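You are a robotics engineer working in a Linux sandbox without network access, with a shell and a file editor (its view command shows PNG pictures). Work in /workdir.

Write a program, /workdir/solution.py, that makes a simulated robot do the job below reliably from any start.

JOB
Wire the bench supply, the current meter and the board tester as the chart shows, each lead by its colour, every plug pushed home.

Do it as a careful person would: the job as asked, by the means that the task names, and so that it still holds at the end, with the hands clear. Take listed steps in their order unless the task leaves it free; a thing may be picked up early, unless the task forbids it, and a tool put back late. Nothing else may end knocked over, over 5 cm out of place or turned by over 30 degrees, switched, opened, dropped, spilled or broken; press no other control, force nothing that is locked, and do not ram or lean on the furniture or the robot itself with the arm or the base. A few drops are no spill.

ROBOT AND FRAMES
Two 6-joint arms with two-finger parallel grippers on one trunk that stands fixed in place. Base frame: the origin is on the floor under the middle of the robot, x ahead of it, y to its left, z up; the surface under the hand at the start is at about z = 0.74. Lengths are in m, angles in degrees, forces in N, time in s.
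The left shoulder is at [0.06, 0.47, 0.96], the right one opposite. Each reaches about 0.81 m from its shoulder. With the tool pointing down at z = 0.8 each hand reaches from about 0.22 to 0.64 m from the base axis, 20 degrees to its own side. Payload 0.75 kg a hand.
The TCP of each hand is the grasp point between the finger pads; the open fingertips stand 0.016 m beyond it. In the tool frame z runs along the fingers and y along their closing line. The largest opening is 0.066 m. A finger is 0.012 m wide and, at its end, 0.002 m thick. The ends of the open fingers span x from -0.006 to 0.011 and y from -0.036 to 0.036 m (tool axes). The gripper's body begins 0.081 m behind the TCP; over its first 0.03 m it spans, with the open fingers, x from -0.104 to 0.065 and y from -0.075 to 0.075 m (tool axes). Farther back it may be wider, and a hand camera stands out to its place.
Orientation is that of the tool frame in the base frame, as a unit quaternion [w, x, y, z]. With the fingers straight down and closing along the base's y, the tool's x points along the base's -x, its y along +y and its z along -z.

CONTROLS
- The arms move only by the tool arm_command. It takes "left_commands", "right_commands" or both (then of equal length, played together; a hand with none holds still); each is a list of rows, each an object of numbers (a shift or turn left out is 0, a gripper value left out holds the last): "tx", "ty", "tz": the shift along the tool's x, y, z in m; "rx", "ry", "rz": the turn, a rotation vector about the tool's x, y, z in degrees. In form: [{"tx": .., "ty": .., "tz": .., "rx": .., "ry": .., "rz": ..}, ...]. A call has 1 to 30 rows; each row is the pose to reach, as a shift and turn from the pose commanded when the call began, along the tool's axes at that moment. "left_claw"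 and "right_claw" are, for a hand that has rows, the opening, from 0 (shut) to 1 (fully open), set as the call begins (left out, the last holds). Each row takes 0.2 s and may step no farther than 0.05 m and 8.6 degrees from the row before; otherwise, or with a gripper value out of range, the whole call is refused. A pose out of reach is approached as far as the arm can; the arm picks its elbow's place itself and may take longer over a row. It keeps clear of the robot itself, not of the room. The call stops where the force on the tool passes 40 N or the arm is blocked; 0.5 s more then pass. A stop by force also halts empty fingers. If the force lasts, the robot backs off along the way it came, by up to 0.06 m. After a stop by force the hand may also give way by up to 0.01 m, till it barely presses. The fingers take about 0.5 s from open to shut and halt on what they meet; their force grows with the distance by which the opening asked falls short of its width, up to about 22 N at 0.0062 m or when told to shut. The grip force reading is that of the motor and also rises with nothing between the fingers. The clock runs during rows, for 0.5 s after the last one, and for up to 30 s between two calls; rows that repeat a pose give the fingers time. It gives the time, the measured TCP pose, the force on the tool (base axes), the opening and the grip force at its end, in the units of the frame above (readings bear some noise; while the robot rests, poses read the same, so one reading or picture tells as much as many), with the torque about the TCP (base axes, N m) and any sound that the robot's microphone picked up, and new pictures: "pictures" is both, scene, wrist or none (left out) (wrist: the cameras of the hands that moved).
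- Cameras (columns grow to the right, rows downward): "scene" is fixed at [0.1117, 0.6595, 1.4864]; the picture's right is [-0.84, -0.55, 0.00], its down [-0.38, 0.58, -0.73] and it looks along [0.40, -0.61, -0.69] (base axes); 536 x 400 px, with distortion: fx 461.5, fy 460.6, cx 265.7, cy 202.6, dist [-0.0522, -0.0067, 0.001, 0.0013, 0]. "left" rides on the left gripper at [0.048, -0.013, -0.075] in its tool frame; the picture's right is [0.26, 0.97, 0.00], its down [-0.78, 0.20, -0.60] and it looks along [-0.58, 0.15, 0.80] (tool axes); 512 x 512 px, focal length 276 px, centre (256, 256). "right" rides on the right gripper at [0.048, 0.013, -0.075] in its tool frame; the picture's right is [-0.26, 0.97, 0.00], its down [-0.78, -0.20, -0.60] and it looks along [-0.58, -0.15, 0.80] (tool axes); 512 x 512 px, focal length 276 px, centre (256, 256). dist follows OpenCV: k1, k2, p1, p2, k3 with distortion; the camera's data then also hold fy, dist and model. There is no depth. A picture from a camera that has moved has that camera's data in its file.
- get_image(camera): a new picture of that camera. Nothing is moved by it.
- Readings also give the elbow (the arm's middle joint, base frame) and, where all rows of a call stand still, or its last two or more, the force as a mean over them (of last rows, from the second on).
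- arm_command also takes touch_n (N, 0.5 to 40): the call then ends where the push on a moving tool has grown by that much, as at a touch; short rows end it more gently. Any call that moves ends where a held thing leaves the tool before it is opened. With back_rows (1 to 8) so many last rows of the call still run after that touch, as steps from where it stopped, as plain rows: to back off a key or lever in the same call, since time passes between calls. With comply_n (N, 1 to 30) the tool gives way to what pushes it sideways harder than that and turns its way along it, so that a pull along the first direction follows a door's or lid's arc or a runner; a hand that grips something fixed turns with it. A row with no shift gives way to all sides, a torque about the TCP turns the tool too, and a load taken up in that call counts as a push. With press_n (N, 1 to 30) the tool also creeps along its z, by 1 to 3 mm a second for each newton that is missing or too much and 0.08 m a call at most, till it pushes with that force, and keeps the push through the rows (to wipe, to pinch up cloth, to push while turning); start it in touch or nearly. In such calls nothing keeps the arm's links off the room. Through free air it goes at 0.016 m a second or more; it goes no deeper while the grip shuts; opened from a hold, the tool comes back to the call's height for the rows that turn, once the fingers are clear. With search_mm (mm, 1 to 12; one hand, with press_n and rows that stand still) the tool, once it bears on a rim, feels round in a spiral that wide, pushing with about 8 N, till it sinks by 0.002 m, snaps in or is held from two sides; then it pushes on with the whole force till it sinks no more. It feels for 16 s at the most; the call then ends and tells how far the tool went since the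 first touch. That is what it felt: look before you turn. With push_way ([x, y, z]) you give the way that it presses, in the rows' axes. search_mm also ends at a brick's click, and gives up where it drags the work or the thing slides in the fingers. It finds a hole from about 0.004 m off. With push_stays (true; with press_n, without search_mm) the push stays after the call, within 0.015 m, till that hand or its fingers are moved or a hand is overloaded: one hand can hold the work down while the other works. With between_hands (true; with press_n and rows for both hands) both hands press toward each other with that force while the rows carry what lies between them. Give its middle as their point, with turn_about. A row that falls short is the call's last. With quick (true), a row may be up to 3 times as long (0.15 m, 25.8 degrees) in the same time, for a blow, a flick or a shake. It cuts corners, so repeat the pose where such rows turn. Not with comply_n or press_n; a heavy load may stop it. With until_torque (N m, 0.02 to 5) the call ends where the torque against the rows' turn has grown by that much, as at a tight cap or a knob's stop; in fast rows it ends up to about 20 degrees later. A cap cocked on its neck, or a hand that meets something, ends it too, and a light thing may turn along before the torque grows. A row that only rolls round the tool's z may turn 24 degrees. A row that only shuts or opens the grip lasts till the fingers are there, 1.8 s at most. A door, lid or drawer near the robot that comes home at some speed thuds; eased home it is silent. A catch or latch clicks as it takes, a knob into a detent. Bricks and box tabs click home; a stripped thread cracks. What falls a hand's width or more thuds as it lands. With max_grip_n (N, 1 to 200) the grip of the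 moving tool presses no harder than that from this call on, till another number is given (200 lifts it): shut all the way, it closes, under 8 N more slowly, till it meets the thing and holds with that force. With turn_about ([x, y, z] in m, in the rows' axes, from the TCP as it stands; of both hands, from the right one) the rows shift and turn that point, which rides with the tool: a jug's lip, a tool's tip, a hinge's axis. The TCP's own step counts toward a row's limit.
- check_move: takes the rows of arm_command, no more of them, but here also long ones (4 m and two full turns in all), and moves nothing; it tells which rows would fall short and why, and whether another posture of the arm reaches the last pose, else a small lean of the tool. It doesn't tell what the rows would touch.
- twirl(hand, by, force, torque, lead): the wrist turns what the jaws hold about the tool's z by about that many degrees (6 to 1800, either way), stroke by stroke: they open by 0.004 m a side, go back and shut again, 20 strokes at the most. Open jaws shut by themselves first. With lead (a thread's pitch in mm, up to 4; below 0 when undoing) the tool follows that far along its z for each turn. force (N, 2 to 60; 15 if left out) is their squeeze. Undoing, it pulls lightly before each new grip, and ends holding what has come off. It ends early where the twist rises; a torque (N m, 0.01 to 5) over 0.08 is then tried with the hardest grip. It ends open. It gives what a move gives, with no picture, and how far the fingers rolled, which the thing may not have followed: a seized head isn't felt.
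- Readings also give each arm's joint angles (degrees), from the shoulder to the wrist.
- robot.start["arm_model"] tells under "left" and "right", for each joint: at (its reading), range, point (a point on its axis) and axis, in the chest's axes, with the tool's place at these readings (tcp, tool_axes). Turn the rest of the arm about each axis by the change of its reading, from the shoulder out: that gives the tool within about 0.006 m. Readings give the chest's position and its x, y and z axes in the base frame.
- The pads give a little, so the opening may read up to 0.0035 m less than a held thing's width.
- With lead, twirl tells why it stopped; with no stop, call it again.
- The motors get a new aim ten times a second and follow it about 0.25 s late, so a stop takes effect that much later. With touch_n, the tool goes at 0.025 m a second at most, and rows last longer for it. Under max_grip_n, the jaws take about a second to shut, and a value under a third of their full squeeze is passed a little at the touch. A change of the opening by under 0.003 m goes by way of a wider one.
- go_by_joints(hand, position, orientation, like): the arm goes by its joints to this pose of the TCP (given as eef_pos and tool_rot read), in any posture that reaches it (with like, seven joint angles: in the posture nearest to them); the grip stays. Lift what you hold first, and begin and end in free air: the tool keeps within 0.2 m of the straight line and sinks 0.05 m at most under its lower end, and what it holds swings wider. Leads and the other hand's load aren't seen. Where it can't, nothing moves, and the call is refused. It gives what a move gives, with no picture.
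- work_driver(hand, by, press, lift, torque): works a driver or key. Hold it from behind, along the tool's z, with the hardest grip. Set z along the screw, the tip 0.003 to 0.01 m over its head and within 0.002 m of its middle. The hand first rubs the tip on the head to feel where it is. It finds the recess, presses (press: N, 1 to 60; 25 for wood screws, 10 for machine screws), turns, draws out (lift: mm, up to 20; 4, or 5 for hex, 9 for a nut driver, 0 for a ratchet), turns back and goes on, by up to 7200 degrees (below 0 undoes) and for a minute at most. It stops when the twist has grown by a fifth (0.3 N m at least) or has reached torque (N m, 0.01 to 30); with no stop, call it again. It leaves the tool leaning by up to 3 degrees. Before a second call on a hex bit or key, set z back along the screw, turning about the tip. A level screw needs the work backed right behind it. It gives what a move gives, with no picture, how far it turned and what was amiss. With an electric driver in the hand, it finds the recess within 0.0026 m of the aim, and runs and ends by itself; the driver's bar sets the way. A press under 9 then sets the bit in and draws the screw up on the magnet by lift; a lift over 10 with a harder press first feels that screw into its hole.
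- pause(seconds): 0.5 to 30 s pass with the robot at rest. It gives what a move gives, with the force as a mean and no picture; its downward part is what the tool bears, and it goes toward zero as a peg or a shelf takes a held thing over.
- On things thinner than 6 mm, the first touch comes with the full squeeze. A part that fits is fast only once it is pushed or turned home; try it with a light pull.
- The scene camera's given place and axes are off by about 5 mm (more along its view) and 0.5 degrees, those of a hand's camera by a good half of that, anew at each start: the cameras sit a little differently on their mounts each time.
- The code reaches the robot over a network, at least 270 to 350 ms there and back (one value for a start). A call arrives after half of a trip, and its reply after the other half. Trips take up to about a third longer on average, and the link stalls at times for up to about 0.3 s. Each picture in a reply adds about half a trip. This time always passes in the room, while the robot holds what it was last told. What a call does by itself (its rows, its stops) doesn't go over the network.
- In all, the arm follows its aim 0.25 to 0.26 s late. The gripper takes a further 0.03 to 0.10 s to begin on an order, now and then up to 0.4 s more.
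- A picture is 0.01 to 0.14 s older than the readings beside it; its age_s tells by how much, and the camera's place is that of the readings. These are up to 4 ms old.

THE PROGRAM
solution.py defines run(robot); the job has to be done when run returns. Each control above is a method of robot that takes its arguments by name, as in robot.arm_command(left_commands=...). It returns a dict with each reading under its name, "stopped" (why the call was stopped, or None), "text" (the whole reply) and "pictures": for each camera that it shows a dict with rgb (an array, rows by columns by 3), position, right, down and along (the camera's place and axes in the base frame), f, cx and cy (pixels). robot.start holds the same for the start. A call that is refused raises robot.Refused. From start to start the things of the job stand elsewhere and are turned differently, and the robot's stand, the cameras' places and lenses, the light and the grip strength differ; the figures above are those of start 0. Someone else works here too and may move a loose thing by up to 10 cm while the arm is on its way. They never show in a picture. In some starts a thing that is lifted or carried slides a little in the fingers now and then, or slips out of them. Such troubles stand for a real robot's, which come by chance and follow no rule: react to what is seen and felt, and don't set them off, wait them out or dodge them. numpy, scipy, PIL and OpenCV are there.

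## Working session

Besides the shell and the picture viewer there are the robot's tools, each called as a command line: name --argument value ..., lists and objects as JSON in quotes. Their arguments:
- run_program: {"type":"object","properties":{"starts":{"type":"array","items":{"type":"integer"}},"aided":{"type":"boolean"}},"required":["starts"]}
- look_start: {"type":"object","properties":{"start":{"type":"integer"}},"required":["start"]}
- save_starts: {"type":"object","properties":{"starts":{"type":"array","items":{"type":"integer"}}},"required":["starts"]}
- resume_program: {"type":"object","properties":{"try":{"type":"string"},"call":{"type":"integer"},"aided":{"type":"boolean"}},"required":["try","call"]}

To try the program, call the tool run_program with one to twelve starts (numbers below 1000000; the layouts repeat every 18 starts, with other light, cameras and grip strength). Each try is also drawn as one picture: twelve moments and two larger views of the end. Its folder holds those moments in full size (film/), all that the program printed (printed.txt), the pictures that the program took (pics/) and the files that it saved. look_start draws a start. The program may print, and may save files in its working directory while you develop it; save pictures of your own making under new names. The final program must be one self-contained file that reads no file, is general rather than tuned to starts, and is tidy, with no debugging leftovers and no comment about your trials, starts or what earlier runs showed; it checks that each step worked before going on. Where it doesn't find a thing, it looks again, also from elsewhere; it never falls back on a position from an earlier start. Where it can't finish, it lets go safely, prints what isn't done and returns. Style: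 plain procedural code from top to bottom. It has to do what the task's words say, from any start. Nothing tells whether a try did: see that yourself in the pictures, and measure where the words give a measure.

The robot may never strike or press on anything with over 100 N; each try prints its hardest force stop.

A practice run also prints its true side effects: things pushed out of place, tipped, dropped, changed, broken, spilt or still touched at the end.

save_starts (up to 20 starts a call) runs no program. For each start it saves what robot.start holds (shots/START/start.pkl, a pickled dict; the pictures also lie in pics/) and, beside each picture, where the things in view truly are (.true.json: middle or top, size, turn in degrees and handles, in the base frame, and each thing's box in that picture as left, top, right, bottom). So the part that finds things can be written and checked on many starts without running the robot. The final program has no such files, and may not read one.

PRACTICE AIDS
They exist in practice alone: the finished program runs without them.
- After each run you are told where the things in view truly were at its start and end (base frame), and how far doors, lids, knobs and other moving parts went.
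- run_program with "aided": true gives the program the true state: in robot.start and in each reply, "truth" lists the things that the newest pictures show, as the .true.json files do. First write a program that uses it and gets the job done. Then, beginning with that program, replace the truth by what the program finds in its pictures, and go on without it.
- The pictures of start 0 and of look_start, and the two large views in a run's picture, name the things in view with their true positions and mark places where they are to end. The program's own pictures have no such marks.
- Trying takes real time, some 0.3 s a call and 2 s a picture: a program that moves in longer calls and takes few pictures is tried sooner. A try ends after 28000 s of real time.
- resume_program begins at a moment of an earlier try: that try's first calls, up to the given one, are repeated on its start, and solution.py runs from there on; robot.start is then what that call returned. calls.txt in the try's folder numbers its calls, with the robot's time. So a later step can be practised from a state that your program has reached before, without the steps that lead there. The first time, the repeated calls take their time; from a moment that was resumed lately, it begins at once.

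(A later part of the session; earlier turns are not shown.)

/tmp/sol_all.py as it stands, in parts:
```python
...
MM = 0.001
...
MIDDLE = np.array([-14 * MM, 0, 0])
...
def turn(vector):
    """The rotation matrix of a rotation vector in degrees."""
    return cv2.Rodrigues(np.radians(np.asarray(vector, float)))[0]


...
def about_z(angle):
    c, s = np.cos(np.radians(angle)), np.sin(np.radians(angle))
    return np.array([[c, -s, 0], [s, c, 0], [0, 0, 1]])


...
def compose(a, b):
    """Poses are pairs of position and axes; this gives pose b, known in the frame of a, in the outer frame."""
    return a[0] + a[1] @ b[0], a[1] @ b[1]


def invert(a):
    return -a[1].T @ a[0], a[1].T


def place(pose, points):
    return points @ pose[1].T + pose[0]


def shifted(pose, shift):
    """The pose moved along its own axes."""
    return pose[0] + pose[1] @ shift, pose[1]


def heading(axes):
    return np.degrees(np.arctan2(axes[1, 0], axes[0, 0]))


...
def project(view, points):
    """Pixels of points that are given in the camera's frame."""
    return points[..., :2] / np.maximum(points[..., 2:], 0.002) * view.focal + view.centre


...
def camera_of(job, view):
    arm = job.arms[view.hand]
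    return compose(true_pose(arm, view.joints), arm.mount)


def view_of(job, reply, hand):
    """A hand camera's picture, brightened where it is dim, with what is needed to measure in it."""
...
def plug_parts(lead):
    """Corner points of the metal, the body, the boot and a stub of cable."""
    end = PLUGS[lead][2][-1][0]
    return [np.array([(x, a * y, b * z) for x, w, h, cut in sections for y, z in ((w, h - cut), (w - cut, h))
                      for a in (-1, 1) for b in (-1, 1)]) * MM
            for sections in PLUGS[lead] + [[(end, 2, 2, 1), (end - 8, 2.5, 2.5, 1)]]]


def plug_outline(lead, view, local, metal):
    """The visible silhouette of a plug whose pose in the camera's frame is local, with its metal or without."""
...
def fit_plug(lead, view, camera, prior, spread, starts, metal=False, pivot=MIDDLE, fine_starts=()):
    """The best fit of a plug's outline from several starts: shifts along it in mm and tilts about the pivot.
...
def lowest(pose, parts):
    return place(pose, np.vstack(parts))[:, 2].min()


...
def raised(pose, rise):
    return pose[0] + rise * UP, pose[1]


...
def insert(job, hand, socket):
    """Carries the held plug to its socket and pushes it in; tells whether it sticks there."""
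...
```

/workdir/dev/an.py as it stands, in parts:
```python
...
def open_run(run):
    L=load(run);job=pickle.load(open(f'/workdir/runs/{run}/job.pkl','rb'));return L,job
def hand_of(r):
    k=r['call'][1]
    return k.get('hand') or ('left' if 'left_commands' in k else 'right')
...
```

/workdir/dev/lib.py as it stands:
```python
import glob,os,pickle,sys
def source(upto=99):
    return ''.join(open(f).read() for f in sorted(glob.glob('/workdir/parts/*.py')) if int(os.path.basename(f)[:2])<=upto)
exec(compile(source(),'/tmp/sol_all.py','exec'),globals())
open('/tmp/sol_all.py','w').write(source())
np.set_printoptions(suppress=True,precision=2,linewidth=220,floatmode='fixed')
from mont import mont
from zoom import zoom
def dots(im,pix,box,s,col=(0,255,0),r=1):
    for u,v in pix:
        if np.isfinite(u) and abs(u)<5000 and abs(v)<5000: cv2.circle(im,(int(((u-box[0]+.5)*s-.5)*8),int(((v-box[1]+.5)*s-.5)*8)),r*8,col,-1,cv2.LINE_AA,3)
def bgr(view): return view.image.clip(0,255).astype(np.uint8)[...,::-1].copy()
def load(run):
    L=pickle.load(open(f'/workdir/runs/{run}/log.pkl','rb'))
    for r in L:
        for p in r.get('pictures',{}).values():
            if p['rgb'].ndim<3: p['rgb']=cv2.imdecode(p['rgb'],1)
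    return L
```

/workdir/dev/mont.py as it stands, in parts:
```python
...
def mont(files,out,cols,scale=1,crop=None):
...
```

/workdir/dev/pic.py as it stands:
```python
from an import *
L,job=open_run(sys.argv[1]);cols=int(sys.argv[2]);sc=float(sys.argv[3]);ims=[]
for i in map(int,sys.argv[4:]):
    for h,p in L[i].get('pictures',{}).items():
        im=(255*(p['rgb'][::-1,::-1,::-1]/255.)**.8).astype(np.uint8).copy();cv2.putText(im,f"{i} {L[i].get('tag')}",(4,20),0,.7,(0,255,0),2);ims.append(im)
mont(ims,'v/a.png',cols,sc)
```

run_program --starts '[84,102,76,80,81,83,85,87,89,82,74,78]'

```text
start 84: the program ran to its end; ended at 1165 s after 484 calls; force stops 0; side effects: none; picture: runs/022_start84/film.png
truly, at the start (base frame, m): yellow patch lead middle [0.284, 0.012, 0.742]; yellow patch plug middle [0.306, 0.245, 0.746], turned -5.0 degrees; yellow patch plug middle [0.262, -0.221, 0.746], turned -5.0 degrees; blue patch lead middle [0.352, 0.141, 0.743]; blue patch plug middle [0.356, 0.31, 0.746], turned -2.0 degrees; blue patch plug middle [0.347, -0.028, 0.746], turned -2.0 degrees; white patch lead middle [0.436, -0.164, 0.743]; white patch plug middle [0.455, 0.003, 0.746], turned -6.0 degrees; white patch plug middle [0.417, -0.332, 0.744], turned -7.0 degrees; red patch lead middle [0.372, 0.032, 0.743]; red patch plug middle [0.386, 0.204, 0.746], turned -4.0 degrees; red patch plug middle [0.359, -0.139, 0.746], turned -4.0 degrees; black patch lead middle [0.45, -0.012, 0.743]; black patch plug middle [0.437, 0.159, 0.746], turned 0.0 degrees; black patch plug middle [0.471, -0.183, 0.746], turned 7.0 degrees; black spacer middle [0.299, -0.403, 0.757], turned -90.0 degrees
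truly, at the end (base frame, m): yellow patch lead middle [0.393, -0.009, 0.769]; yellow patch plug middle [0.479, 0.16, 0.784], turned -90.0 degrees; yellow patch plug middle [0.479, -0.18, 0.784], turned 90.0 degrees; blue patch lead middle [0.398, 0.153, 0.769]; blue patch plug middle [0.476, 0.25, 0.784], turned -90.0 degrees; white patch lead middle [0.399, -0.171, 0.769]; white patch plug middle [0.475, -0.076, 0.784], turned -90.0 degrees; white patch plug middle [0.475, -0.27, 0.784], turned 90.0 degrees; red patch lead middle [0.398, 0.109, 0.767]; red patch plug middle [0.479, 0.205, 0.784], turned -90.0 degrees; black patch lead middle [0.399, -0.125, 0.767]; black patch plug middle [0.479, -0.225, 0.784], turned 90.0 degrees; reel spindle middle [0.275, -0.445, 0.776], turned -90.0 degrees; black spacer middle [0.299, -0.403, 0.757], turned -90.0 degrees; black spacer middle [0.253, -0.403, 0.757], turned -90.0 degrees; red toe clamp middle [0.345, -0.406, 0.757], turned -90.0 degrees
All five leads are plugged home.
snapped 10 calls 485 cpu 84

start 102: the program ran to its end; ended at 1344 s after 530 calls; force stops 0; side effects: none; picture: runs/022_start102/film.png
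truly, at the start (base frame, m): yellow patch lead middle [0.284, 0.012, 0.742]; yellow patch plug middle [0.306, 0.244, 0.746], turned -5.0 degrees; yellow patch plug middle [0.262, -0.221, 0.746], turned -6.0 degrees; blue patch lead middle [0.352, 0.141, 0.743]; blue patch plug middle [0.356, 0.31, 0.746], turned -2.0 degrees; blue patch plug middle [0.347, -0.028, 0.746], turned -2.0 degrees; white patch lead middle [0.436, -0.164, 0.743]; white patch plug middle [0.455, 0.003, 0.746], turned -6.0 degrees; white patch plug middle [0.417, -0.332, 0.744], turned -7.0 degrees; red patch lead middle [0.372, 0.032, 0.743]; red patch plug middle [0.386, 0.204, 0.746], turned -4.0 degrees; red patch plug middle [0.359, -0.139, 0.746], turned -4.0 degrees; black patch lead middle [0.45, -0.012, 0.743]; black patch plug middle [0.437, 0.159, 0.746], turned 0.0 degrees; black patch plug middle [0.471, -0.183, 0.746], turned 7.0 degrees; scrap tray middle [0.385, 0.4, 0.749], turned -90.0 degrees
truly, at the end (base frame, m): yellow patch lead middle [0.393, -0.009, 0.77]; yellow patch plug middle [0.479, 0.16, 0.784], turned -90.0 degrees; yellow patch plug middle [0.479, -0.18, 0.784], turned 90.0 degrees; blue patch lead middle [0.398, 0.154, 0.771]; blue patch plug middle [0.476, 0.25, 0.785], turned -90.0 degrees; blue patch plug middle [0.476, 0.058, 0.784], turned 90.0 degrees; white patch lead middle [0.399, -0.171, 0.769]; white patch plug middle [0.475, -0.076, 0.784], turned -90.0 degrees; white patch plug middle [0.475, -0.27, 0.784], turned 90.0 degrees; red patch lead middle [0.398, 0.109, 0.768]; red patch plug middle [0.479, 0.205, 0.784], turned -90.0 degrees; red patch plug middle [0.479, 0.014, 0.784], turned 90.0 degrees; black patch lead middle [0.399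, -0.124, 0.767]; black patch plug middle [0.479, -0.03, 0.784], turned -90.0 degrees; black patch plug middle [0.479, -0.225, 0.784], turned 90.0 degrees; reel spindle middle [0.275, -0.445, 0.776], turned -90.0 degrees
All five leads are plugged home.
snapped 10 calls 531 cpu 94

start 76: the program ran to its end; ended at 1235 s after 502 calls; force stops 0; side effects: none; picture: runs/022_start76/film.png
truly, at the start (base frame, m): yellow patch lead middle [0.309, 0.184, 0.742]; yellow patch plug middle [0.309, 0.418, 0.746], turned 0.0 degrees; yellow patch plug middle [0.308, -0.05, 0.746], turned 0.0 degrees; blue patch lead middle [0.334, 0.177, 0.743]; blue patch plug middle [0.324, 0.346, 0.746], turned 3.0 degrees; blue patch plug middle [0.343, 0.009, 0.746], turned 3.0 degrees; white patch lead middle [0.386, -0.056, 0.742]; white patch plug middle [0.379, 0.113, 0.744], turned 2.0 degrees; white patch plug middle [0.392, -0.224, 0.744], turned 2.0 degrees; red patch lead middle [0.463, 0.229, 0.743]; red patch plug middle [0.504, 0.397, 0.746], turned -14.0 degrees; red patch plug middle [0.421, 0.062, 0.746], turned -14.0 degrees; black patch lead middle [0.455, 0.027, 0.743]; black patch plug middle [0.495, 0.195, 0.746], turned -13.0 degrees; black patch plug middle [0.415, -0.14, 0.746], turned -13.0 degrees; black spacer middle [0.303, -0.303, 0.757], turned -90.0 degrees
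truly, at the end (base frame, m): yellow patch lead middle [0.443, 0.092, 0.769]; yellow patch plug middle [0.529, 0.26, 0.784], turned -90.0 degrees; yellow patch plug middle [0.529, -0.08, 0.784], turned 90.0 degrees; blue patch lead middle [0.448, 0.253, 0.77]; blue patch plug middle [0.526, 0.35, 0.784], turned -90.0 degrees; blue patch plug middle [0.526, 0.158, 0.784], turned 90.0 degrees; white patch lead middle [0.449, -0.071, 0.769]; white patch plug middle [0.525, 0.024, 0.784], turned -90.0 degrees; white patch plug middle [0.525, -0.17, 0.784], turned 90.0 degrees; red patch lead middle [0.449, 0.21, 0.766]; red patch plug middle [0.529, 0.305, 0.784], turned -90.0 degrees; red patch plug middle [0.529, 0.114, 0.784], turned 90.0 degrees; black patch lead middle [0.449, -0.026, 0.767]; black patch plug middle [0.529, 0.07, 0.784], turned -90.0 degrees; black patch plug middle [0.529, -0.125, 0.784], turned 90.0 degrees; reel spindle middle [0.325, -0.345, 0.776], turned -90.0 degrees
All five leads are plugged home.
snapped 10 calls 503 cpu 104

start 80: the program ran to its end; ended at 1097 s after 446 calls; force stops 0; side effects: none; picture: runs/022_start80/film.png
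truly, at the start (base frame, m): yellow patch lead middle [0.288, -0.045, 0.743]; yellow patch plug middle [0.304, 0.186, 0.746], turned -4.0 degrees; yellow patch plug middle [0.266, -0.275, 0.746], turned -7.0 degrees; blue patch lead middle [0.268, 0.043, 0.743]; blue patch plug middle [0.273, 0.21, 0.746], turned -3.0 degrees; blue patch plug middle [0.266, -0.124, 0.746], turned 0.0 degrees; white patch lead middle [0.348, -0.017, 0.742]; white patch plug middle [0.354, 0.152, 0.744], turned -2.0 degrees; white patch plug middle [0.343, -0.185, 0.744], turned -2.0 degrees; red patch lead middle [0.374, 0.078, 0.743]; red patch plug middle [0.351, 0.249, 0.746], turned 7.0 degrees; red patch plug middle [0.392, -0.093, 0.746], turned 7.0 degrees; black patch lead middle [0.449, -0.069, 0.743]; black patch plug middle [0.441, 0.104, 0.746], turned 3.0 degrees; black patch plug middle [0.457, -0.241, 0.746], turned 3.0 degrees; black spacer middle [0.299, -0.403, 0.757], turned -90.0 degrees
truly, at the end (base frame, m): yellow patch lead middle [0.394, -0.01, 0.766]; yellow patch plug middle [0.479, 0.16, 0.784], turned -90.0 degrees; blue patch lead middle [0.398, 0.153, 0.771]; blue patch plug middle [0.476, 0.25, 0.785], turned -90.0 degrees; white patch lead middle [0.399, -0.172, 0.768]; white patch plug middle [0.475, -0.076, 0.784], turned -90.0 degrees; red patch lead middle [0.398, 0.109, 0.767]; red patch plug middle [0.479, 0.205, 0.784], turned -90.0 degrees; black patch lead middle [0.399, -0.125, 0.766]; reel spindle middle [0.275, -0.445, 0.776], turned -90.0 degrees; black spacer middle [0.299, -0.403, 0.757], turned -90.0 degrees; black spacer middle [0.253, -0.403, 0.757], turned -90.0 degrees; red toe clamp middle [0.345, -0.406, 0.757], turned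 -90.0 degrees; brass thumb nut middle [0.303, -0.489, 0.754], turned -90.0 degrees; brass thumb nut middle [0.253, -0.489, 0.754], turned -90.0 degrees; wooden parts board middle [0.335, -0.445, 0.75], turned -90.0 degrees
All five leads are plugged home.
snapped 10 calls 447 cpu 79

start 81: the program ran to its end; ended at 1386 s after 608 calls; force stops 0; side effects: none; picture: runs/022_start81/film.png
truly, at the start (base frame, m): yellow patch lead middle [0.271, 0.049, 0.742]; yellow patch plug middle [0.257, 0.281, 0.746], turned 4.0 degrees; yellow patch plug middle [0.286, -0.184, 0.746], turned 3.0 degrees; blue patch lead middle [0.257, 0.011, 0.744]; blue patch plug middle [0.258, 0.181, 0.746], turned 0.0 degrees; blue patch plug middle [0.252, -0.159, 0.746], turned -3.0 degrees; white patch lead middle [0.312, -0.16, 0.742]; white patch plug middle [0.349, 0.004, 0.744], turned -13.0 degrees; white patch plug middle [0.275, -0.325, 0.744], turned -13.0 degrees; red patch lead middle [0.38, 0.073, 0.744]; red patch plug middle [0.392, 0.245, 0.746], turned -3.0 degrees; red patch plug middle [0.372, -0.099, 0.746], turned -1.0 degrees; black patch lead middle [0.373, 0.011, 0.743]; black patch plug middle [0.329, 0.178, 0.746], turned 15.0 degrees; black patch plug middle [0.416, -0.156, 0.746], turned 15.0 degrees; scrap tray middle [0.385, 0.4, 0.749], turned -90.0 degrees
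truly, at the end (base frame, m): yellow patch lead middle [0.396, -0.01, 0.762]; yellow patch plug middle [0.479, 0.16, 0.784], turned -90.0 degrees; yellow patch plug middle [0.479, -0.18, 0.784], turned 90.0 degrees; blue patch lead middle [0.398, 0.154, 0.77]; blue patch plug middle [0.476, 0.25, 0.784], turned -90.0 degrees; blue patch plug middle [0.476, 0.058, 0.784], turned 90.0 degrees; white patch lead middle [0.4, -0.171, 0.765]; white patch plug middle [0.475, -0.076, 0.784], turned -90.0 degrees; white patch plug middle [0.476, -0.27, 0.784], turned 90.0 degrees; red patch lead middle [0.443, 0.069, 0.781]; red patch plug middle [0.479, 0.204, 0.784], turned -89.0 degrees; red patch plug middle [0.479, 0.014, 0.784], turned 91.0 degrees; black patch lead middle [0.464, -0.147, 0.807]; black patch plug middle [0.479, -0.029, 0.784], turned -91.0 degrees; black patch plug middle [0.479, -0.225, 0.784], turned -91.0 degrees; reel spindle middle [0.275, -0.445, 0.776], turned -90.0 degrees
All five leads are plugged home.
snapped 10 calls 609 cpu 85

start 83: the program ran to its end; ended at 1088 s after 454 calls; force stops 0; side effects: none; picture: runs/022_start83/film.png
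truly, at the start (base frame, m): yellow patch lead middle [0.229, -0.069, 0.742]; yellow patch plug middle [0.242, 0.164, 0.746], turned -3.0 degrees; yellow patch plug middle [0.217, -0.303, 0.746], turned -3.0 degrees; blue patch lead middle [0.282, 0.021, 0.743]; blue patch plug middle [0.303, 0.189, 0.746], turned -7.0 degrees; blue patch plug middle [0.26, -0.146, 0.746], turned -7.0 degrees; white patch lead middle [0.4, -0.063, 0.742]; white patch plug middle [0.408, 0.106, 0.744], turned -3.0 degrees; white patch plug middle [0.391, -0.231, 0.744], turned -3.0 degrees; red patch lead middle [0.392, 0.135, 0.743]; red patch plug middle [0.406, 0.306, 0.746], turned -3.0 degrees; red patch plug middle [0.385, -0.038, 0.746], turned -4.0 degrees; black patch lead middle [0.436, -0.154, 0.743]; black patch plug middle [0.449, 0.018, 0.746], turned -4.0 degrees; black patch plug middle [0.424, -0.326, 0.746], turned -4.0 degrees; scrap tray middle [0.385, 0.4, 0.749], turned -90.0 degrees
truly, at the end (base frame, m): yellow patch lead middle [0.393, -0.009, 0.769]; yellow patch plug middle [0.479, 0.16, 0.784], turned -89.0 degrees; yellow patch plug middle [0.479, -0.18, 0.784], turned 90.0 degrees; blue patch lead middle [0.398, 0.153, 0.77]; blue patch plug middle [0.476, 0.25, 0.784], turned -90.0 degrees; blue patch plug middle [0.476, 0.058, 0.784], turned 90.0 degrees; white patch lead middle [0.399, -0.172, 0.769]; white patch plug middle [0.475, -0.27, 0.784], turned 90.0 degrees; red patch lead middle [0.398, 0.107, 0.768]; red patch plug middle [0.479, 0.205, 0.784], turned -90.0 degrees; red patch plug middle [0.479, 0.014, 0.784], turned 90.0 degrees; black patch lead middle [0.399, -0.126, 0.767]; black patch plug middle [0.479, -0.225, 0.784],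 turned 90.0 degrees; reel spindle middle [0.275, -0.445, 0.776], turned -90.0 degrees; black spacer middle [0.299, -0.403, 0.757], turned -90.0 degrees; black spacer middle [0.253, -0.403, 0.757], turned -90.0 degrees
All five leads are plugged home.
snapped 10 calls 455 cpu 75

start 85: the program ran to its end; ended at 1339 s after 568 calls; force stops 1, the hardest at 40 N; side effects: none; picture: runs/022_start85/film.png
truly, at the start (base frame, m): yellow patch lead middle [0.237, -0.025, 0.742]; yellow patch plug middle [0.255, 0.208, 0.746], turned -4.0 degrees; yellow patch plug middle [0.219, -0.259, 0.746], turned -4.0 degrees; blue patch lead middle [0.319, 0.128, 0.746]; blue patch plug middle [0.288, 0.293, 0.746], turned 10.0 degrees; blue patch plug middle [0.365, -0.033, 0.747], turned 21.0 degrees; white patch lead middle [0.341, -0.118, 0.742]; white patch plug middle [0.343, 0.051, 0.744], turned 0.0 degrees; white patch plug middle [0.339, -0.286, 0.744], turned -1.0 degrees; red patch lead middle [0.395, 0.071, 0.742]; red patch plug middle [0.416, 0.242, 0.746], turned -5.0 degrees; red patch plug middle [0.383, -0.1, 0.746], turned -5.0 degrees; black patch lead middle [0.421, -0.005, 0.743]; black patch plug middle [0.413, 0.167, 0.746], turned 2.0 degrees; black patch plug middle [0.428, -0.177, 0.746], turned 2.0 degrees; red toe clamp middle [0.345, -0.406, 0.757], turned -90.0 degrees
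truly, at the end (base frame, m): yellow patch lead middle [0.394, -0.006, 0.769]; yellow patch plug middle [0.479, 0.16, 0.784], turned -90.0 degrees; blue patch lead middle [0.398, 0.153, 0.77]; blue patch plug middle [0.476, 0.25, 0.784], turned -90.0 degrees; white patch lead middle [0.399, -0.172, 0.769]; white patch plug middle [0.475, -0.27, 0.784], turned 90.0 degrees; red patch lead middle [0.398, 0.109, 0.767]; red patch plug middle [0.479, 0.205, 0.784], turned -90.0 degrees; black patch lead middle [0.399, -0.125, 0.767]; black patch plug middle [0.479, -0.225, 0.784], turned 89.0 degrees; reel spindle middle [0.275, -0.445, 0.776], turned -90.0 degrees; black spacer middle [0.299, -0.403, 0.757], turned -90.0 degrees; black spacer middle [0.253, -0.403, 0.757], turned -90.0 degrees; red toe clamp middle [0.345, -0.406, 0.757], turned -90.0 degrees; brass thumb nut middle [0.253, -0.489, 0.754], turned -90.0 degrees; brass thumb nut middle [0.303, -0.489, 0.754], turned -90.0 degrees
All five leads are plugged home.
snapped 10 calls 569 cpu 98

start 87: the program ran to its end; ended at 1170 s after 473 calls; force stops 0; side effects: none; picture: runs/022_start87/film.png
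truly, at the start (base frame, m): yellow patch lead middle [0.287, -0.061, 0.742]; yellow patch plug middle [0.339, 0.167, 0.746], turned -13.0 degrees; yellow patch plug middle [0.235, -0.289, 0.746], turned -13.0 degrees; blue patch lead middle [0.281, 0.143, 0.743]; blue patch plug middle [0.299, 0.309, 0.746], turned -2.0 degrees; blue patch plug middle [0.22, -0.01, 0.746], turned -34.0 degrees; white patch lead middle [0.345, -0.155, 0.742]; white patch plug middle [0.319, 0.011, 0.744], turned 9.0 degrees; white patch plug middle [0.371, -0.322, 0.744], turned 9.0 degrees; red patch lead middle [0.41, 0.027, 0.743]; red patch plug middle [0.446, 0.195, 0.746], turned -12.0 degrees; red patch plug middle [0.377, -0.141, 0.746], turned -10.0 degrees; black patch lead middle [0.417, -0.057, 0.744]; black patch plug middle [0.404, 0.115, 0.747], turned 2.0 degrees; black patch plug middle [0.427, -0.228, 0.746], turned 3.0 degrees; black spacer middle [0.299, -0.403, 0.757], turned -90.0 degrees
truly, at the end (base frame, m): yellow patch lead middle [0.394, -0.01, 0.767]; yellow patch plug middle [0.479, 0.16, 0.784], turned -90.0 degrees; yellow patch plug middle [0.479, -0.18, 0.784], turned 90.0 degrees; blue patch lead middle [0.398, 0.154, 0.77]; blue patch plug middle [0.476, 0.25, 0.784], turned -90.0 degrees; white patch lead middle [0.399, -0.172, 0.769]; red patch lead middle [0.399, 0.106, 0.767]; red patch plug middle [0.479, 0.205, 0.784], turned -90.0 degrees; black patch lead middle [0.399, -0.124, 0.767]; black patch plug middle [0.479, -0.225, 0.784], turned 89.0 degrees; reel spindle middle [0.275, -0.445, 0.776], turned -90.0 degrees; black spacer middle [0.299, -0.403, 0.757], turned -90.0 degrees; black spacer middle [0.253, -0.403, 0.757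], turned -90.0 degrees; red toe clamp middle [0.345, -0.406, 0.757], turned -90.0 degrees; brass thumb nut middle [0.303, -0.489, 0.754], turned -90.0 degrees; wooden parts board middle [0.335, -0.445, 0.75], turned -90.0 degrees
All five leads are plugged home.
snapped 10 calls 474 cpu 88

start 89: the program ran to its end; ended at 6585 s after 2062 calls; force stops 1, the hardest at 40 N; side effects: none; picture: runs/022_start89/film.png
truly, at the start (base frame, m): yellow patch lead middle [0.308, 0.147, 0.742]; yellow patch plug middle [0.249, 0.373, 0.746], turned 15.0 degrees; yellow patch plug middle [0.372, -0.078, 0.746], turned 15.0 degrees; blue patch lead middle [0.324, 0.214, 0.744]; blue patch plug middle [0.308, 0.378, 0.746], turned 17.0 degrees; blue patch plug middle [0.281, 0.055, 0.746], turned -25.0 degrees; white patch lead middle [0.397, -0.058, 0.742]; white patch plug middle [0.362, 0.107, 0.744], turned 12.0 degrees; white patch plug middle [0.436, -0.222, 0.744], turned 15.0 degrees; red patch lead middle [0.364, 0.205, 0.743]; red patch plug middle [0.34, 0.376, 0.746], turned 8.0 degrees; red patch plug middle [0.387, 0.035, 0.746], turned 8.0 degrees; black patch lead middle [0.423, 0.017, 0.744]; black patch plug middle [0.441, 0.187, 0.746], turned -5.0 degrees; black patch plug middle [0.377, -0.147, 0.746], turned -25.0 degrees; scrap tray middle [0.385, 0.5, 0.749], turned -90.0 degrees
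truly, at the end (base frame, m): yellow patch lead middle [0.394, 0.091, 0.764]; yellow patch plug middle [0.479, 0.26, 0.784], turned -90.0 degrees; yellow patch plug middle [0.479, -0.08, 0.784], turned 90.0 degrees; blue patch lead middle [0.409, 0.251, 0.762]; blue patch plug middle [0.476, 0.35, 0.784], turned -90.0 degrees; white patch lead middle [0.384, -0.033, 0.756]; white patch plug middle [0.475, 0.024, 0.784], turned -91.0 degrees; white patch plug middle [0.394, -0.161, 0.749], turned 65.0 degrees; red patch lead middle [0.405, 0.209, 0.766]; red patch plug middle [0.479, 0.305, 0.784], turned -90.0 degrees; red patch plug middle [0.479, 0.114, 0.784], turned 90.0 degrees; black patch lead middle [0.403, -0.033, 0.761]; black patch plug middle [0.479, 0.07, 0.784], turned -90.0 degrees; black patch plug middle [0.479, -0.125, 0.784], turned 90.0 degrees; reel spindle middle [0.275, -0.345, 0.776], turned -90.0 degrees; brass thumb nut middle [0.253, -0.389, 0.754], turned -90.0 degrees
Not plugged home: white at the tester
snapped 9 calls 2063 cpu 477

start 82: the program ran to its end; ended at 1092 s after 462 calls; force stops 0; side effects: none; picture: runs/022_start82/film.png
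truly, at the start (base frame, m): yellow patch lead middle [0.209, 0.108, 0.742]; yellow patch plug middle [0.208, 0.341, 0.746], turned 0.0 degrees; yellow patch plug middle [0.21, -0.126, 0.746], turned 0.0 degrees; blue patch lead middle [0.319, 0.114, 0.743]; blue patch plug middle [0.327, 0.284, 0.746], turned -8.0 degrees; blue patch plug middle [0.28, -0.051, 0.746], turned -8.0 degrees; white patch lead middle [0.287, -0.035, 0.742]; white patch plug middle [0.304, 0.133, 0.744], turned -6.0 degrees; white patch plug middle [0.27, -0.203, 0.744], turned -6.0 degrees; red patch lead middle [0.405, 0.063, 0.743]; red patch plug middle [0.399, 0.235, 0.746], turned -1.0 degrees; red patch plug middle [0.435, -0.105, 0.746], turned 15.0 degrees; black patch lead middle [0.406, -0.038, 0.744]; black patch plug middle [0.422, 0.134, 0.746], turned -2.0 degrees; black patch plug middle [0.387, -0.209, 0.746], turned -6.0 degrees; black spacer middle [0.299, -0.403, 0.757], turned -90.0 degrees
truly, at the end (base frame, m): yellow patch lead middle [0.393, -0.005, 0.769]; yellow patch plug middle [0.479, 0.16, 0.784], turned -90.0 degrees; yellow patch plug middle [0.479, -0.18, 0.784], turned -49.0 degrees; blue patch lead middle [0.397, 0.151, 0.767]; blue patch plug middle [0.476, 0.25, 0.784], turned -90.0 degrees; blue patch plug middle [0.476, 0.058, 0.784], turned 90.0 degrees; white patch lead middle [0.399, -0.171, 0.769]; white patch plug middle [0.475, -0.076, 0.784], turned -90.0 degrees; white patch plug middle [0.476, -0.27, 0.784], turned 90.0 degrees; red patch lead middle [0.399, 0.108, 0.767]; red patch plug middle [0.479, 0.205, 0.784], turned -90.0 degrees; red patch plug middle [0.479, 0.014, 0.784], turned 90.0 degrees; black patch lead middle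 [0.399, -0.125, 0.767]; black patch plug middle [0.479, -0.03, 0.784], turned -90.0 degrees; black patch plug middle [0.479, -0.225, 0.784], turned 90.0 degrees; reel spindle middle [0.275, -0.445, 0.776], turned -90.0 degrees
All five leads are plugged home.
snapped 10 calls 463 cpu 81

start 74: the program ran to its end; ended at 1216 s after 504 calls; force stops 0; side effects: none; picture: runs/022_start74/film.png
truly, at the start (base frame, m): yellow patch lead middle [0.288, 0.161, 0.742]; yellow patch plug middle [0.302, 0.395, 0.746], turned -3.0 degrees; yellow patch plug middle [0.274, -0.072, 0.746], turned -3.0 degrees; blue patch lead middle [0.324, 0.045, 0.743]; blue patch plug middle [0.313, 0.214, 0.746], turned 4.0 degrees; blue patch plug middle [0.334, -0.123, 0.746], turned 3.0 degrees; white patch lead middle [0.384, -0.099, 0.742]; white patch plug middle [0.36, 0.068, 0.744], turned 8.0 degrees; white patch plug middle [0.407, -0.266, 0.744], turned 8.0 degrees; red patch lead middle [0.408, 0.073, 0.743]; red patch plug middle [0.414, 0.246, 0.746], turned -2.0 degrees; red patch plug middle [0.402, -0.099, 0.746], turned -2.0 degrees; black patch lead middle [0.497, -0.022, 0.743]; black patch plug middle [0.512, 0.15, 0.746], turned -5.0 degrees; black patch plug middle [0.481, -0.193, 0.746], turned -5.0 degrees; black spacer middle [0.349, -0.353, 0.757], turned -90.0 degrees
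truly, at the end (base frame, m): yellow patch lead middle [0.443, 0.042, 0.77]; yellow patch plug middle [0.529, 0.21, 0.784], turned -90.0 degrees; blue patch lead middle [0.448, 0.203, 0.77]; blue patch plug middle [0.526, 0.3, 0.785], turned -90.0 degrees; blue patch plug middle [0.526, 0.108, 0.784], turned 91.0 degrees; white patch lead middle [0.449, -0.121, 0.769]; white patch plug middle [0.525, -0.026, 0.784], turned -90.0 degrees; red patch lead middle [0.448, 0.158, 0.766]; red patch plug middle [0.529, 0.255, 0.784], turned -89.0 degrees; red patch plug middle [0.529, 0.064, 0.784], turned 90.0 degrees; black patch plug middle [0.529, 0.02, 0.784], turned -90.0 degrees; reel spindle middle [0.325, -0.395, 0.776], turned -90.0 degrees; black spacer middle [0.303, -0.353, 0.757], turned -90.0 degrees; brass thumb nut middle [0.303, -0.439, 0.754], turned -90.0 degrees; black spacer middle [0.349, -0.353, 0.757], turned -90.0 degrees; brass thumb nut middle [0.353, -0.439, 0.754], turned -90.0 degrees
All five leads are plugged home.
snapped 10 calls 505 cpu 91

start 78: the program ran to its end; ended at 1050 s after 446 calls; force stops 0; side effects: none; picture: runs/022_start78/film.png
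truly, at the start (base frame, m): yellow patch lead middle [0.259, 0.045, 0.742]; yellow patch plug middle [0.294, 0.276, 0.746], turned -9.0 degrees; yellow patch plug middle [0.224, -0.187, 0.746], turned -9.0 degrees; blue patch lead middle [0.358, -0.012, 0.743]; blue patch plug middle [0.339, 0.156, 0.746], turned 7.0 degrees; blue patch plug middle [0.378, -0.18, 0.746], turned 7.0 degrees; white patch lead middle [0.314, -0.161, 0.742]; white patch plug middle [0.318, 0.007, 0.744], turned -1.0 degrees; white patch plug middle [0.311, -0.33, 0.744], turned -1.0 degrees; red patch lead middle [0.483, 0.2, 0.743]; red patch plug middle [0.536, 0.363, 0.746], turned -13.0 degrees; red patch plug middle [0.457, 0.027, 0.746], turned -13.0 degrees; black patch lead middle [0.418, -0.013, 0.743]; black patch plug middle [0.421, 0.159, 0.746], turned -1.0 degrees; black patch plug middle [0.415, -0.185, 0.746], turned -1.0 degrees; scrap tray middle [0.385, 0.4, 0.749], turned -90.0 degrees
truly, at the end (base frame, m): yellow patch lead middle [0.394, -0.009, 0.767]; yellow patch plug middle [0.479, 0.16, 0.784], turned -90.0 degrees; blue patch lead middle [0.399, 0.153, 0.767]; blue patch plug middle [0.476, 0.25, 0.784], turned -90.0 degrees; white patch lead middle [0.399, -0.172, 0.768]; white patch plug middle [0.475, -0.27, 0.784], turned 90.0 degrees; red patch lead middle [0.4, 0.115, 0.764]; red patch plug middle [0.479, 0.205, 0.784], turned -90.0 degrees; black patch lead middle [0.4, -0.125, 0.766]; reel spindle middle [0.275, -0.445, 0.776], turned -90.0 degrees; black spacer middle [0.299, -0.403, 0.757], turned -90.0 degrees; black spacer middle [0.253, -0.403, 0.757], turned -90.0 degrees; red toe clamp middle [0.345, -0.406, 0.757], turned -90.0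 degrees; brass thumb nut middle [0.303, -0.489, 0.754], turned -90.0 degrees; brass thumb nut middle [0.253, -0.489, 0.754], turned -90.0 degrees; wooden parts board middle [0.335, -0.445, 0.75], turned -90.0 degrees
All five leads are plugged home.
snapped 10 calls 447 cpu 79
```

```bash
cd /workdir; for s in 84 102 76 80 81 83 85 87 89 82 74 78; do echo "== $s: $(python3 dev/ev.py 022_start$s | sed -E 's/[0-9]+ [a-z-]+ L?LPIp\* \| //g; s/[0-9]+ ~[a-z]+ LPD(L?LPD|L-SLPD)?S \| //g')"; done; python3 dev/ev.py 022_start89 235 420 | grep -v "_grip \|cable_beside  -> False\|close_on" | cut -c1-130
```

```text
== 84: 95 ~white F-NLLHLPDLNLPDS | 206 white-supp LHFLPDLPIp* | 
== 102: 111 ~white F-NL-SLHLPDL-SLPDS | 
== 76: 91 red-supply LPI-pDLPIp* | 289 white-test L-SLPI-DLPIp* | 383 blue-meter LLHFLPDLPIp* | 
== 80: 37 ~white LHLPDLLPDS | 139 black-test FLLPIp* | 272 white-test L-SLPIp* | 344 yellow-tes L-SLPIp* | 
== 81: 159 black-supp LPIppvGpvGpvGpvGp | 276 black-test L-SLPIpp* | 341 white-supp LPIppp* | 574 ?black-supp vGp*v | 
== 83: 193 white-test L-SLPIp* | 225 red-supply LHFLPDLPIp* | 272 red-meter L-SLPIp* | 409 yellow-tes FL-SLPIp* | 
== 85: 206 red-supply LPI-DLPIp* | 352 blue-suppl LP-c-<stop>LHFLPDLPIp* | 447 yellow-met LHFLPDLPIp* | 490 yellow-tes FL-SLHFLPDLHFLPDLPIp* | 
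== 87: 349 yellow-tes L-SLPIp* | 387 blue-suppl LPI-<arr>DLLPIp* | 
== 89: 308 white-test LLLHFLPDLLPI-DLLPI-m-pDLLPI-m-DL-SL-SLPI-pv-SLPI-DLP-LP-c-FLP-c-LP-c-LPI-m-D | 615 red-meter L-SLHFLPDLPIp* | 827 ?white-test v- | 840 white-test L-SFL-SL-SLP-c-LPI-m-DLLP-c-LNLPI-pm-pv-SL-SLNLPI-DLP-LPI-m-DLP-LPI-m-DLP-LP-FL-SFL-SFL-SFL- | 1260 ?white-test v- | 1274 white-test F-N-T<pop>L-SL-SL-SL- | 1366 ?white-test v- | 1370 ?black-test v- | 1382 black-test SLPIp* | 1446 white-test LP-L-SL-SLP-FL-SFLPDLP-LP-c-FLP-c-L-SL-SLP-c-LP-FLP-c-LPI-m-DL-SL-SLP-c-L-SLPI-m-DL-SLPI-DL-SL-SLNLNLLP-c-L-SLP-c-<stop>FLPDLNLLPI-m-DL-SL-SL-SL- | 2048 ?white-test v- | 
== 82: 173 black-test L-SLPIp* | 211 blue-suppl LHFLPDLPIp* | 348 yellow-met FLHFLPDLPIp* | 392 yellow-tes FLHFLPDLHFLPDLPIp* | 
== 74: 50 ~red LP-<left>LPDLLPDS | 100 black-supp FLPDLLPI-DLPIp* | 203 red-supply LPI-DLPIp* | 380 blue-meter LLHFLPDLPIp* | 
== 78: 101 red-supply FLHFLPDLPIp* | 147 red-meter FL-SLPIp* | 
249       ! snap
254 survey [black red white blue yellow] -> None  [] [(265.3,90.0 h-95) (280.7,453.4 h90)] [(299.9,-159.6 h-119) (306.6,182.0 h110
278 clear_apron blue
278 clear_apron yellow
278 clear_apron red
278 plug_in white-supply
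278   take white-supply -> left p25 r0 direct
278     look_again (306.6,182.0 h110) -> (306.5,183.1 h109) 188/0.72 184/0.42 168/0.86 126/0.34
280     pick_up  -> True 179/0.88
289   insert  -> True
291     measure_held  -> True 107/0.90 [-0.6 -0.1 -0.8] [ 0.8  1.5 -0.7]
292     measure_held  -> True 104/0.78 [-0.2  0.   0.2] [ 0.4 -0.2  0.3]
292     push  -> 9.1
303       ! snap
308 plug_in white-tester
308   take white-tester -> right p-10 r-8 FETCH
308     look_again (299.9,-159.6 h-119) -> (296.1,-182.8 h-133) 188/0.26 186/0.34 163/0.21 143/0.29
311     look_again (296.1,-182.8 h-133) -> (295.9,-181.0 h-135) 189/0.31 189/0.25 162/0.83 153/0.48
312     look_again (295.9,-181.0 h-135) -> (296.6,-180.6 h-135) 189/0.25 170/0.25 163/0.91 158/0.45
313     cable_beside  -> True
313     look_again (296.6,-180.6 h-135) -> (298.0,-180.1 h-134) 175/0.25 180/0.26 155/0.89 149/0.37
314     pick_up  -> True 196/0.87
320   put_down  -> None  [(383.2,-172.2 h-30)]
324   take white-tester -> right p30 r0 direct
324     look_again (383.2,-172.2 h-30) -> (383.1,-207.4 h-68) 164/0.47 183/0.26 157/0.17 144/0.17
325     look_again (383.1,-207.4 h-68) -> (380.3,-207.2 h-68) 187/0.59 182/0.40 157/0.63 140/0.53
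326     pick_up  -> True 179/0.59
335   insert  -> False
337     measure_held  -> True 115/0.51 115/0.62 [-2.5 -0.7 -3. ] [-5.5 35.9  1.3]
338     measure_held  -> True 100/0.51 83/0.59 [-6.6  1.9 -1.5] [ 8.5  0.3 -2. ]
338   put_down  -> None  [(398.1,-171.2 h-60)]
342   take white-tester -> right p30 r0 direct
342     look_again (398.1,-171.2 h-60) -> (408.8,-183.5 h-50) 177/0.37 168/0.43 155/0.33 121/0.51
343     look_again (408.8,-183.5 h-50) -> (407.4,-178.6 h-48) 186/0.50 171/0.44 168/0.72 173/0.47
344     pick_up  -> True 179/0.65
353   insert  -> False
355     measure_held  -> True 121/0.49 125/0.53 [ 1.9 -0.4  0.9] [ 4.2 -7.   1.9]
356     measure_held  -> False 114/0.52 129/0.48 [0. 0. 0.] [0. 0. 0.]
356     push  -> 5.2
370     measure_held  -> True 132/0.57 145/0.51 [-2.9  0.   3.2] [-0.2 -6.9 -1.8]
372   put_down  -> None  [(353.1,-171.2 h-30)]
376   take white-tester -> right p30 r0 direct
376     look_again (353.1,-171.2 h-30) -> (348.2,-194.9 h-59) 182/0.29 167/0.19 163/0.21 140/0.15
377     look_again (348.2,-194.9 h-59) -> (348.2,-198.4 h-57) 186/0.39 192/0.42 157/0.68 122/0.53
378     pick_up  -> True 180/0.56
387   insert  -> False
389     measure_held  -> False 112/0.41 115/0.48 [0. 0. 0.] [0. 0. 0.]
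389   put_down  -> None  [(383.1,-173.2 h-60)]
393   take white-tester -> right p30 r0 direct
393     look_again (383.1,-173.2 h-60) -> None 187/0.45 188/0.38 158/0.42 119/0.55
394     survey [white] -> None  [(410.6,58.6 h30)]
417     look_again (410.6,58.6 h30) -> None 145/0.36 136/0.37 161/0.16 142/0.28
419     survey [white] -> None  [(381.4,-169.4 h-55)]
```

```bash
cd /workdir && python3 - <<'E'
import sys; sys.path.insert(0,'/workdir/dev')
from an import *
L,job=open_run('022_start89')
print([(i,L[i]['tag'][:4]) for i in range(278,395) if L[i].get('pictures')])
E
python3 dev/pic.py 022_start89 4 0.8 291 310 313 317 324 325 330 336 337 342 354 393
```

```text
[(279, 'look'), (285, 'pick'), (290, 'inse'), (291, 'inse'), (310, 'look'), (311, 'look'), (312, 'look'), (313, 'look'), (316, 'pick'), (324, 'look'), (325, 'look'), (331, 'pick'), (336, 'inse'), (337, 'inse'), (342, 'look'), (343, 'look'), (349, 'pick'), (354, 'inse'), (355, 'inse'), (370, 'meas'), (376, 'look'), (377, 'look'), (383, 'pick'), (388, 'inse'), (393, 'look'), (394, 'surv')]
```

View /workdir/v/a.png

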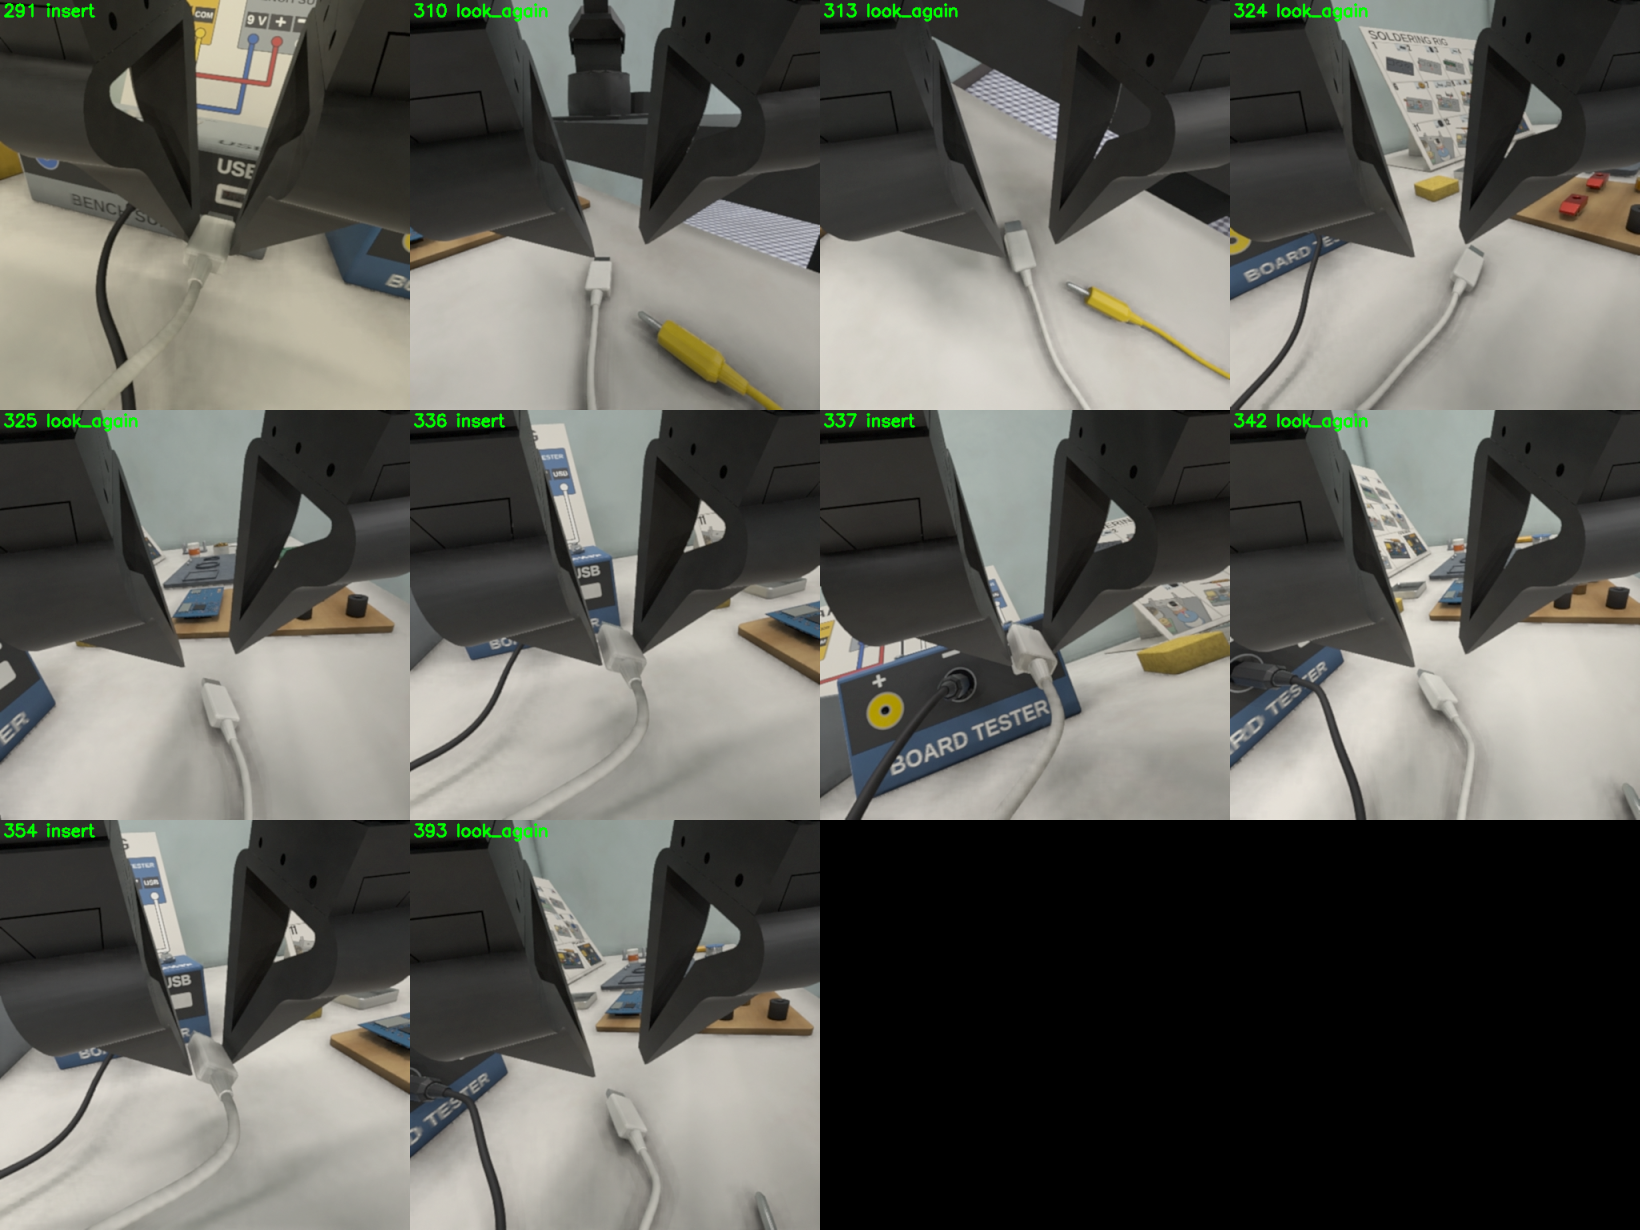

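```bash
cd /workdir && cat > dev/t59.py <<'E'
"""collect white close looks"""
from an import *
import re
S=[]
for run in [r[5:] for r in sorted(glob.glob('runs/02[0-9]_*'))]:
    L=pickle.load(open(f'runs/{run}/log.pkl','rb'));sock=None;put=0
    for l in open(f'runs/{run}/events.txt'):
        w=l.split()
        if len(w)<3: continue
        if w[1] in('plug_in','clear_apron'): put=0;kind=w[1]
        if w[1]=='take': sock=w[2]
        if w[1]=='put_down': put+=1
        if w[1]=='look_again' and sock.startswith('white'):
            P=re.findall(r'\(([-\d.]+),([-\d.]+),([-\d.]+) h(-?\d+)',l);x,y,z,h=map(float,P[-1])
            i=next((i for i in range(int(w[0]),int(w[0])+5) if L[i].get('pictures') and L[i]['tag']=='look_again'),None)
            if i: S.append((run,i,kind,sock,put,len(P)==2,(np.array([x,y,z])*MM,about_z(h)),L[i]))
pickle.dump(S,open('/tmp/whitelooks.pkl','wb'));print(len(S))
E
python3 dev/t59.py
cat > dev/t60.py <<'E'
from an import *
S=pickle.load(open('/tmp/whitelooks.pkl','rb'))[int(sys.argv[1])::2];out=[]
def lie(job,plug,roll):
    p=shifted((place(plug,MIDDLE),about_z(heading(plug[1]))@turn([roll,0,0])),-MIDDLE);return raised(p,job.table-lowest(p,plug_parts('white')[1:2]))
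for run,i,kind,sock,put,seen,pose,r in S:
    job=pickle.loads(r['state']);h=hand_of(r);r['pictures'][h]['rgb']=cv2.imdecode(r['pictures'][h]['rgb'],1);v=view_of(job,r,h);cam=camera_of(job,v)
    F=[fit_plug('white',v,cam,lie(job,pose,roll),(4,4,1,6,2,8),((0,0),(-4,0),(4,0)),True) for roll in(0,-22,22,-45,45,-68,68,90)]
    out.append((run,i,kind,sock,put,seen,v,cam,F))
pickle.dump(out,open(f'/tmp/whitefit{sys.argv[1]}.pkl','wb'))
E
python3 dev/t60.py 0 & python3 dev/t60.py 1; wait
cat > dev/t61.py <<'E'
from an import *
O=sorted(pickle.load(open('/tmp/whitefit0.pkl','rb'))+pickle.load(open('/tmp/whitefit1.pkl','rb')),key=lambda o:o[:2]);ims=[];rolls=[]
rl=lambda p:(np.degrees(np.arctan2(p[1][2,1],p[1][2,2]))+90)%180-90
for run,i,kind,sock,put,seen,v,cam,F in O:
    b=max(F,key=lambda f:f.share*(f.count>60))
    if b.share<.6: continue
    if run[9:] not in('89','35'): rolls.append(rl(b.pose))
    if abs(rl(b.pose))>8 and (run[9:]!='89' or i<520) and (run[9:]!='35' or i<350):
        loc=compose(invert(cam),b.pose);o=plug_outline('white',v,loc,True);c=project(v,place(loc,MIDDLE)).astype(int);box=(c[0]-45,c[1]-45,c[0]+45,c[1]+45)
        im=cv2.warpAffine(bgr(v),np.array([[2,0,(.5-box[0])*2-.5],[0,2,(.5-box[1])*2-.5]]),(180,180),flags=cv2.INTER_CUBIC);dots(im,project(v,place(loc,o[::2,:3])),box,2);im=im[::-1,::-1].copy()
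        cv2.putText(im,f"{run[9:]}:{i} {sock[6]}{put} r{rl(b.pose):.0f}",(2,14),0,.55,(0,0,255),2);cv2.putText(im,f"{F[0].share:.2f}>{b.share:.2f}",(2,174),0,.55,(0,0,255),2);ims.append(im)
print(len(O),len(ims),np.histogram(np.abs(rolls),[0,2,4,6,8,12,20,30,45,91])[0]);mont(ims[:60],'v/a.png',10,.9)
E
python3 dev/t61.py
```

```text
316
316 26 [99 44 15  2  2  5  0  2  0]
```

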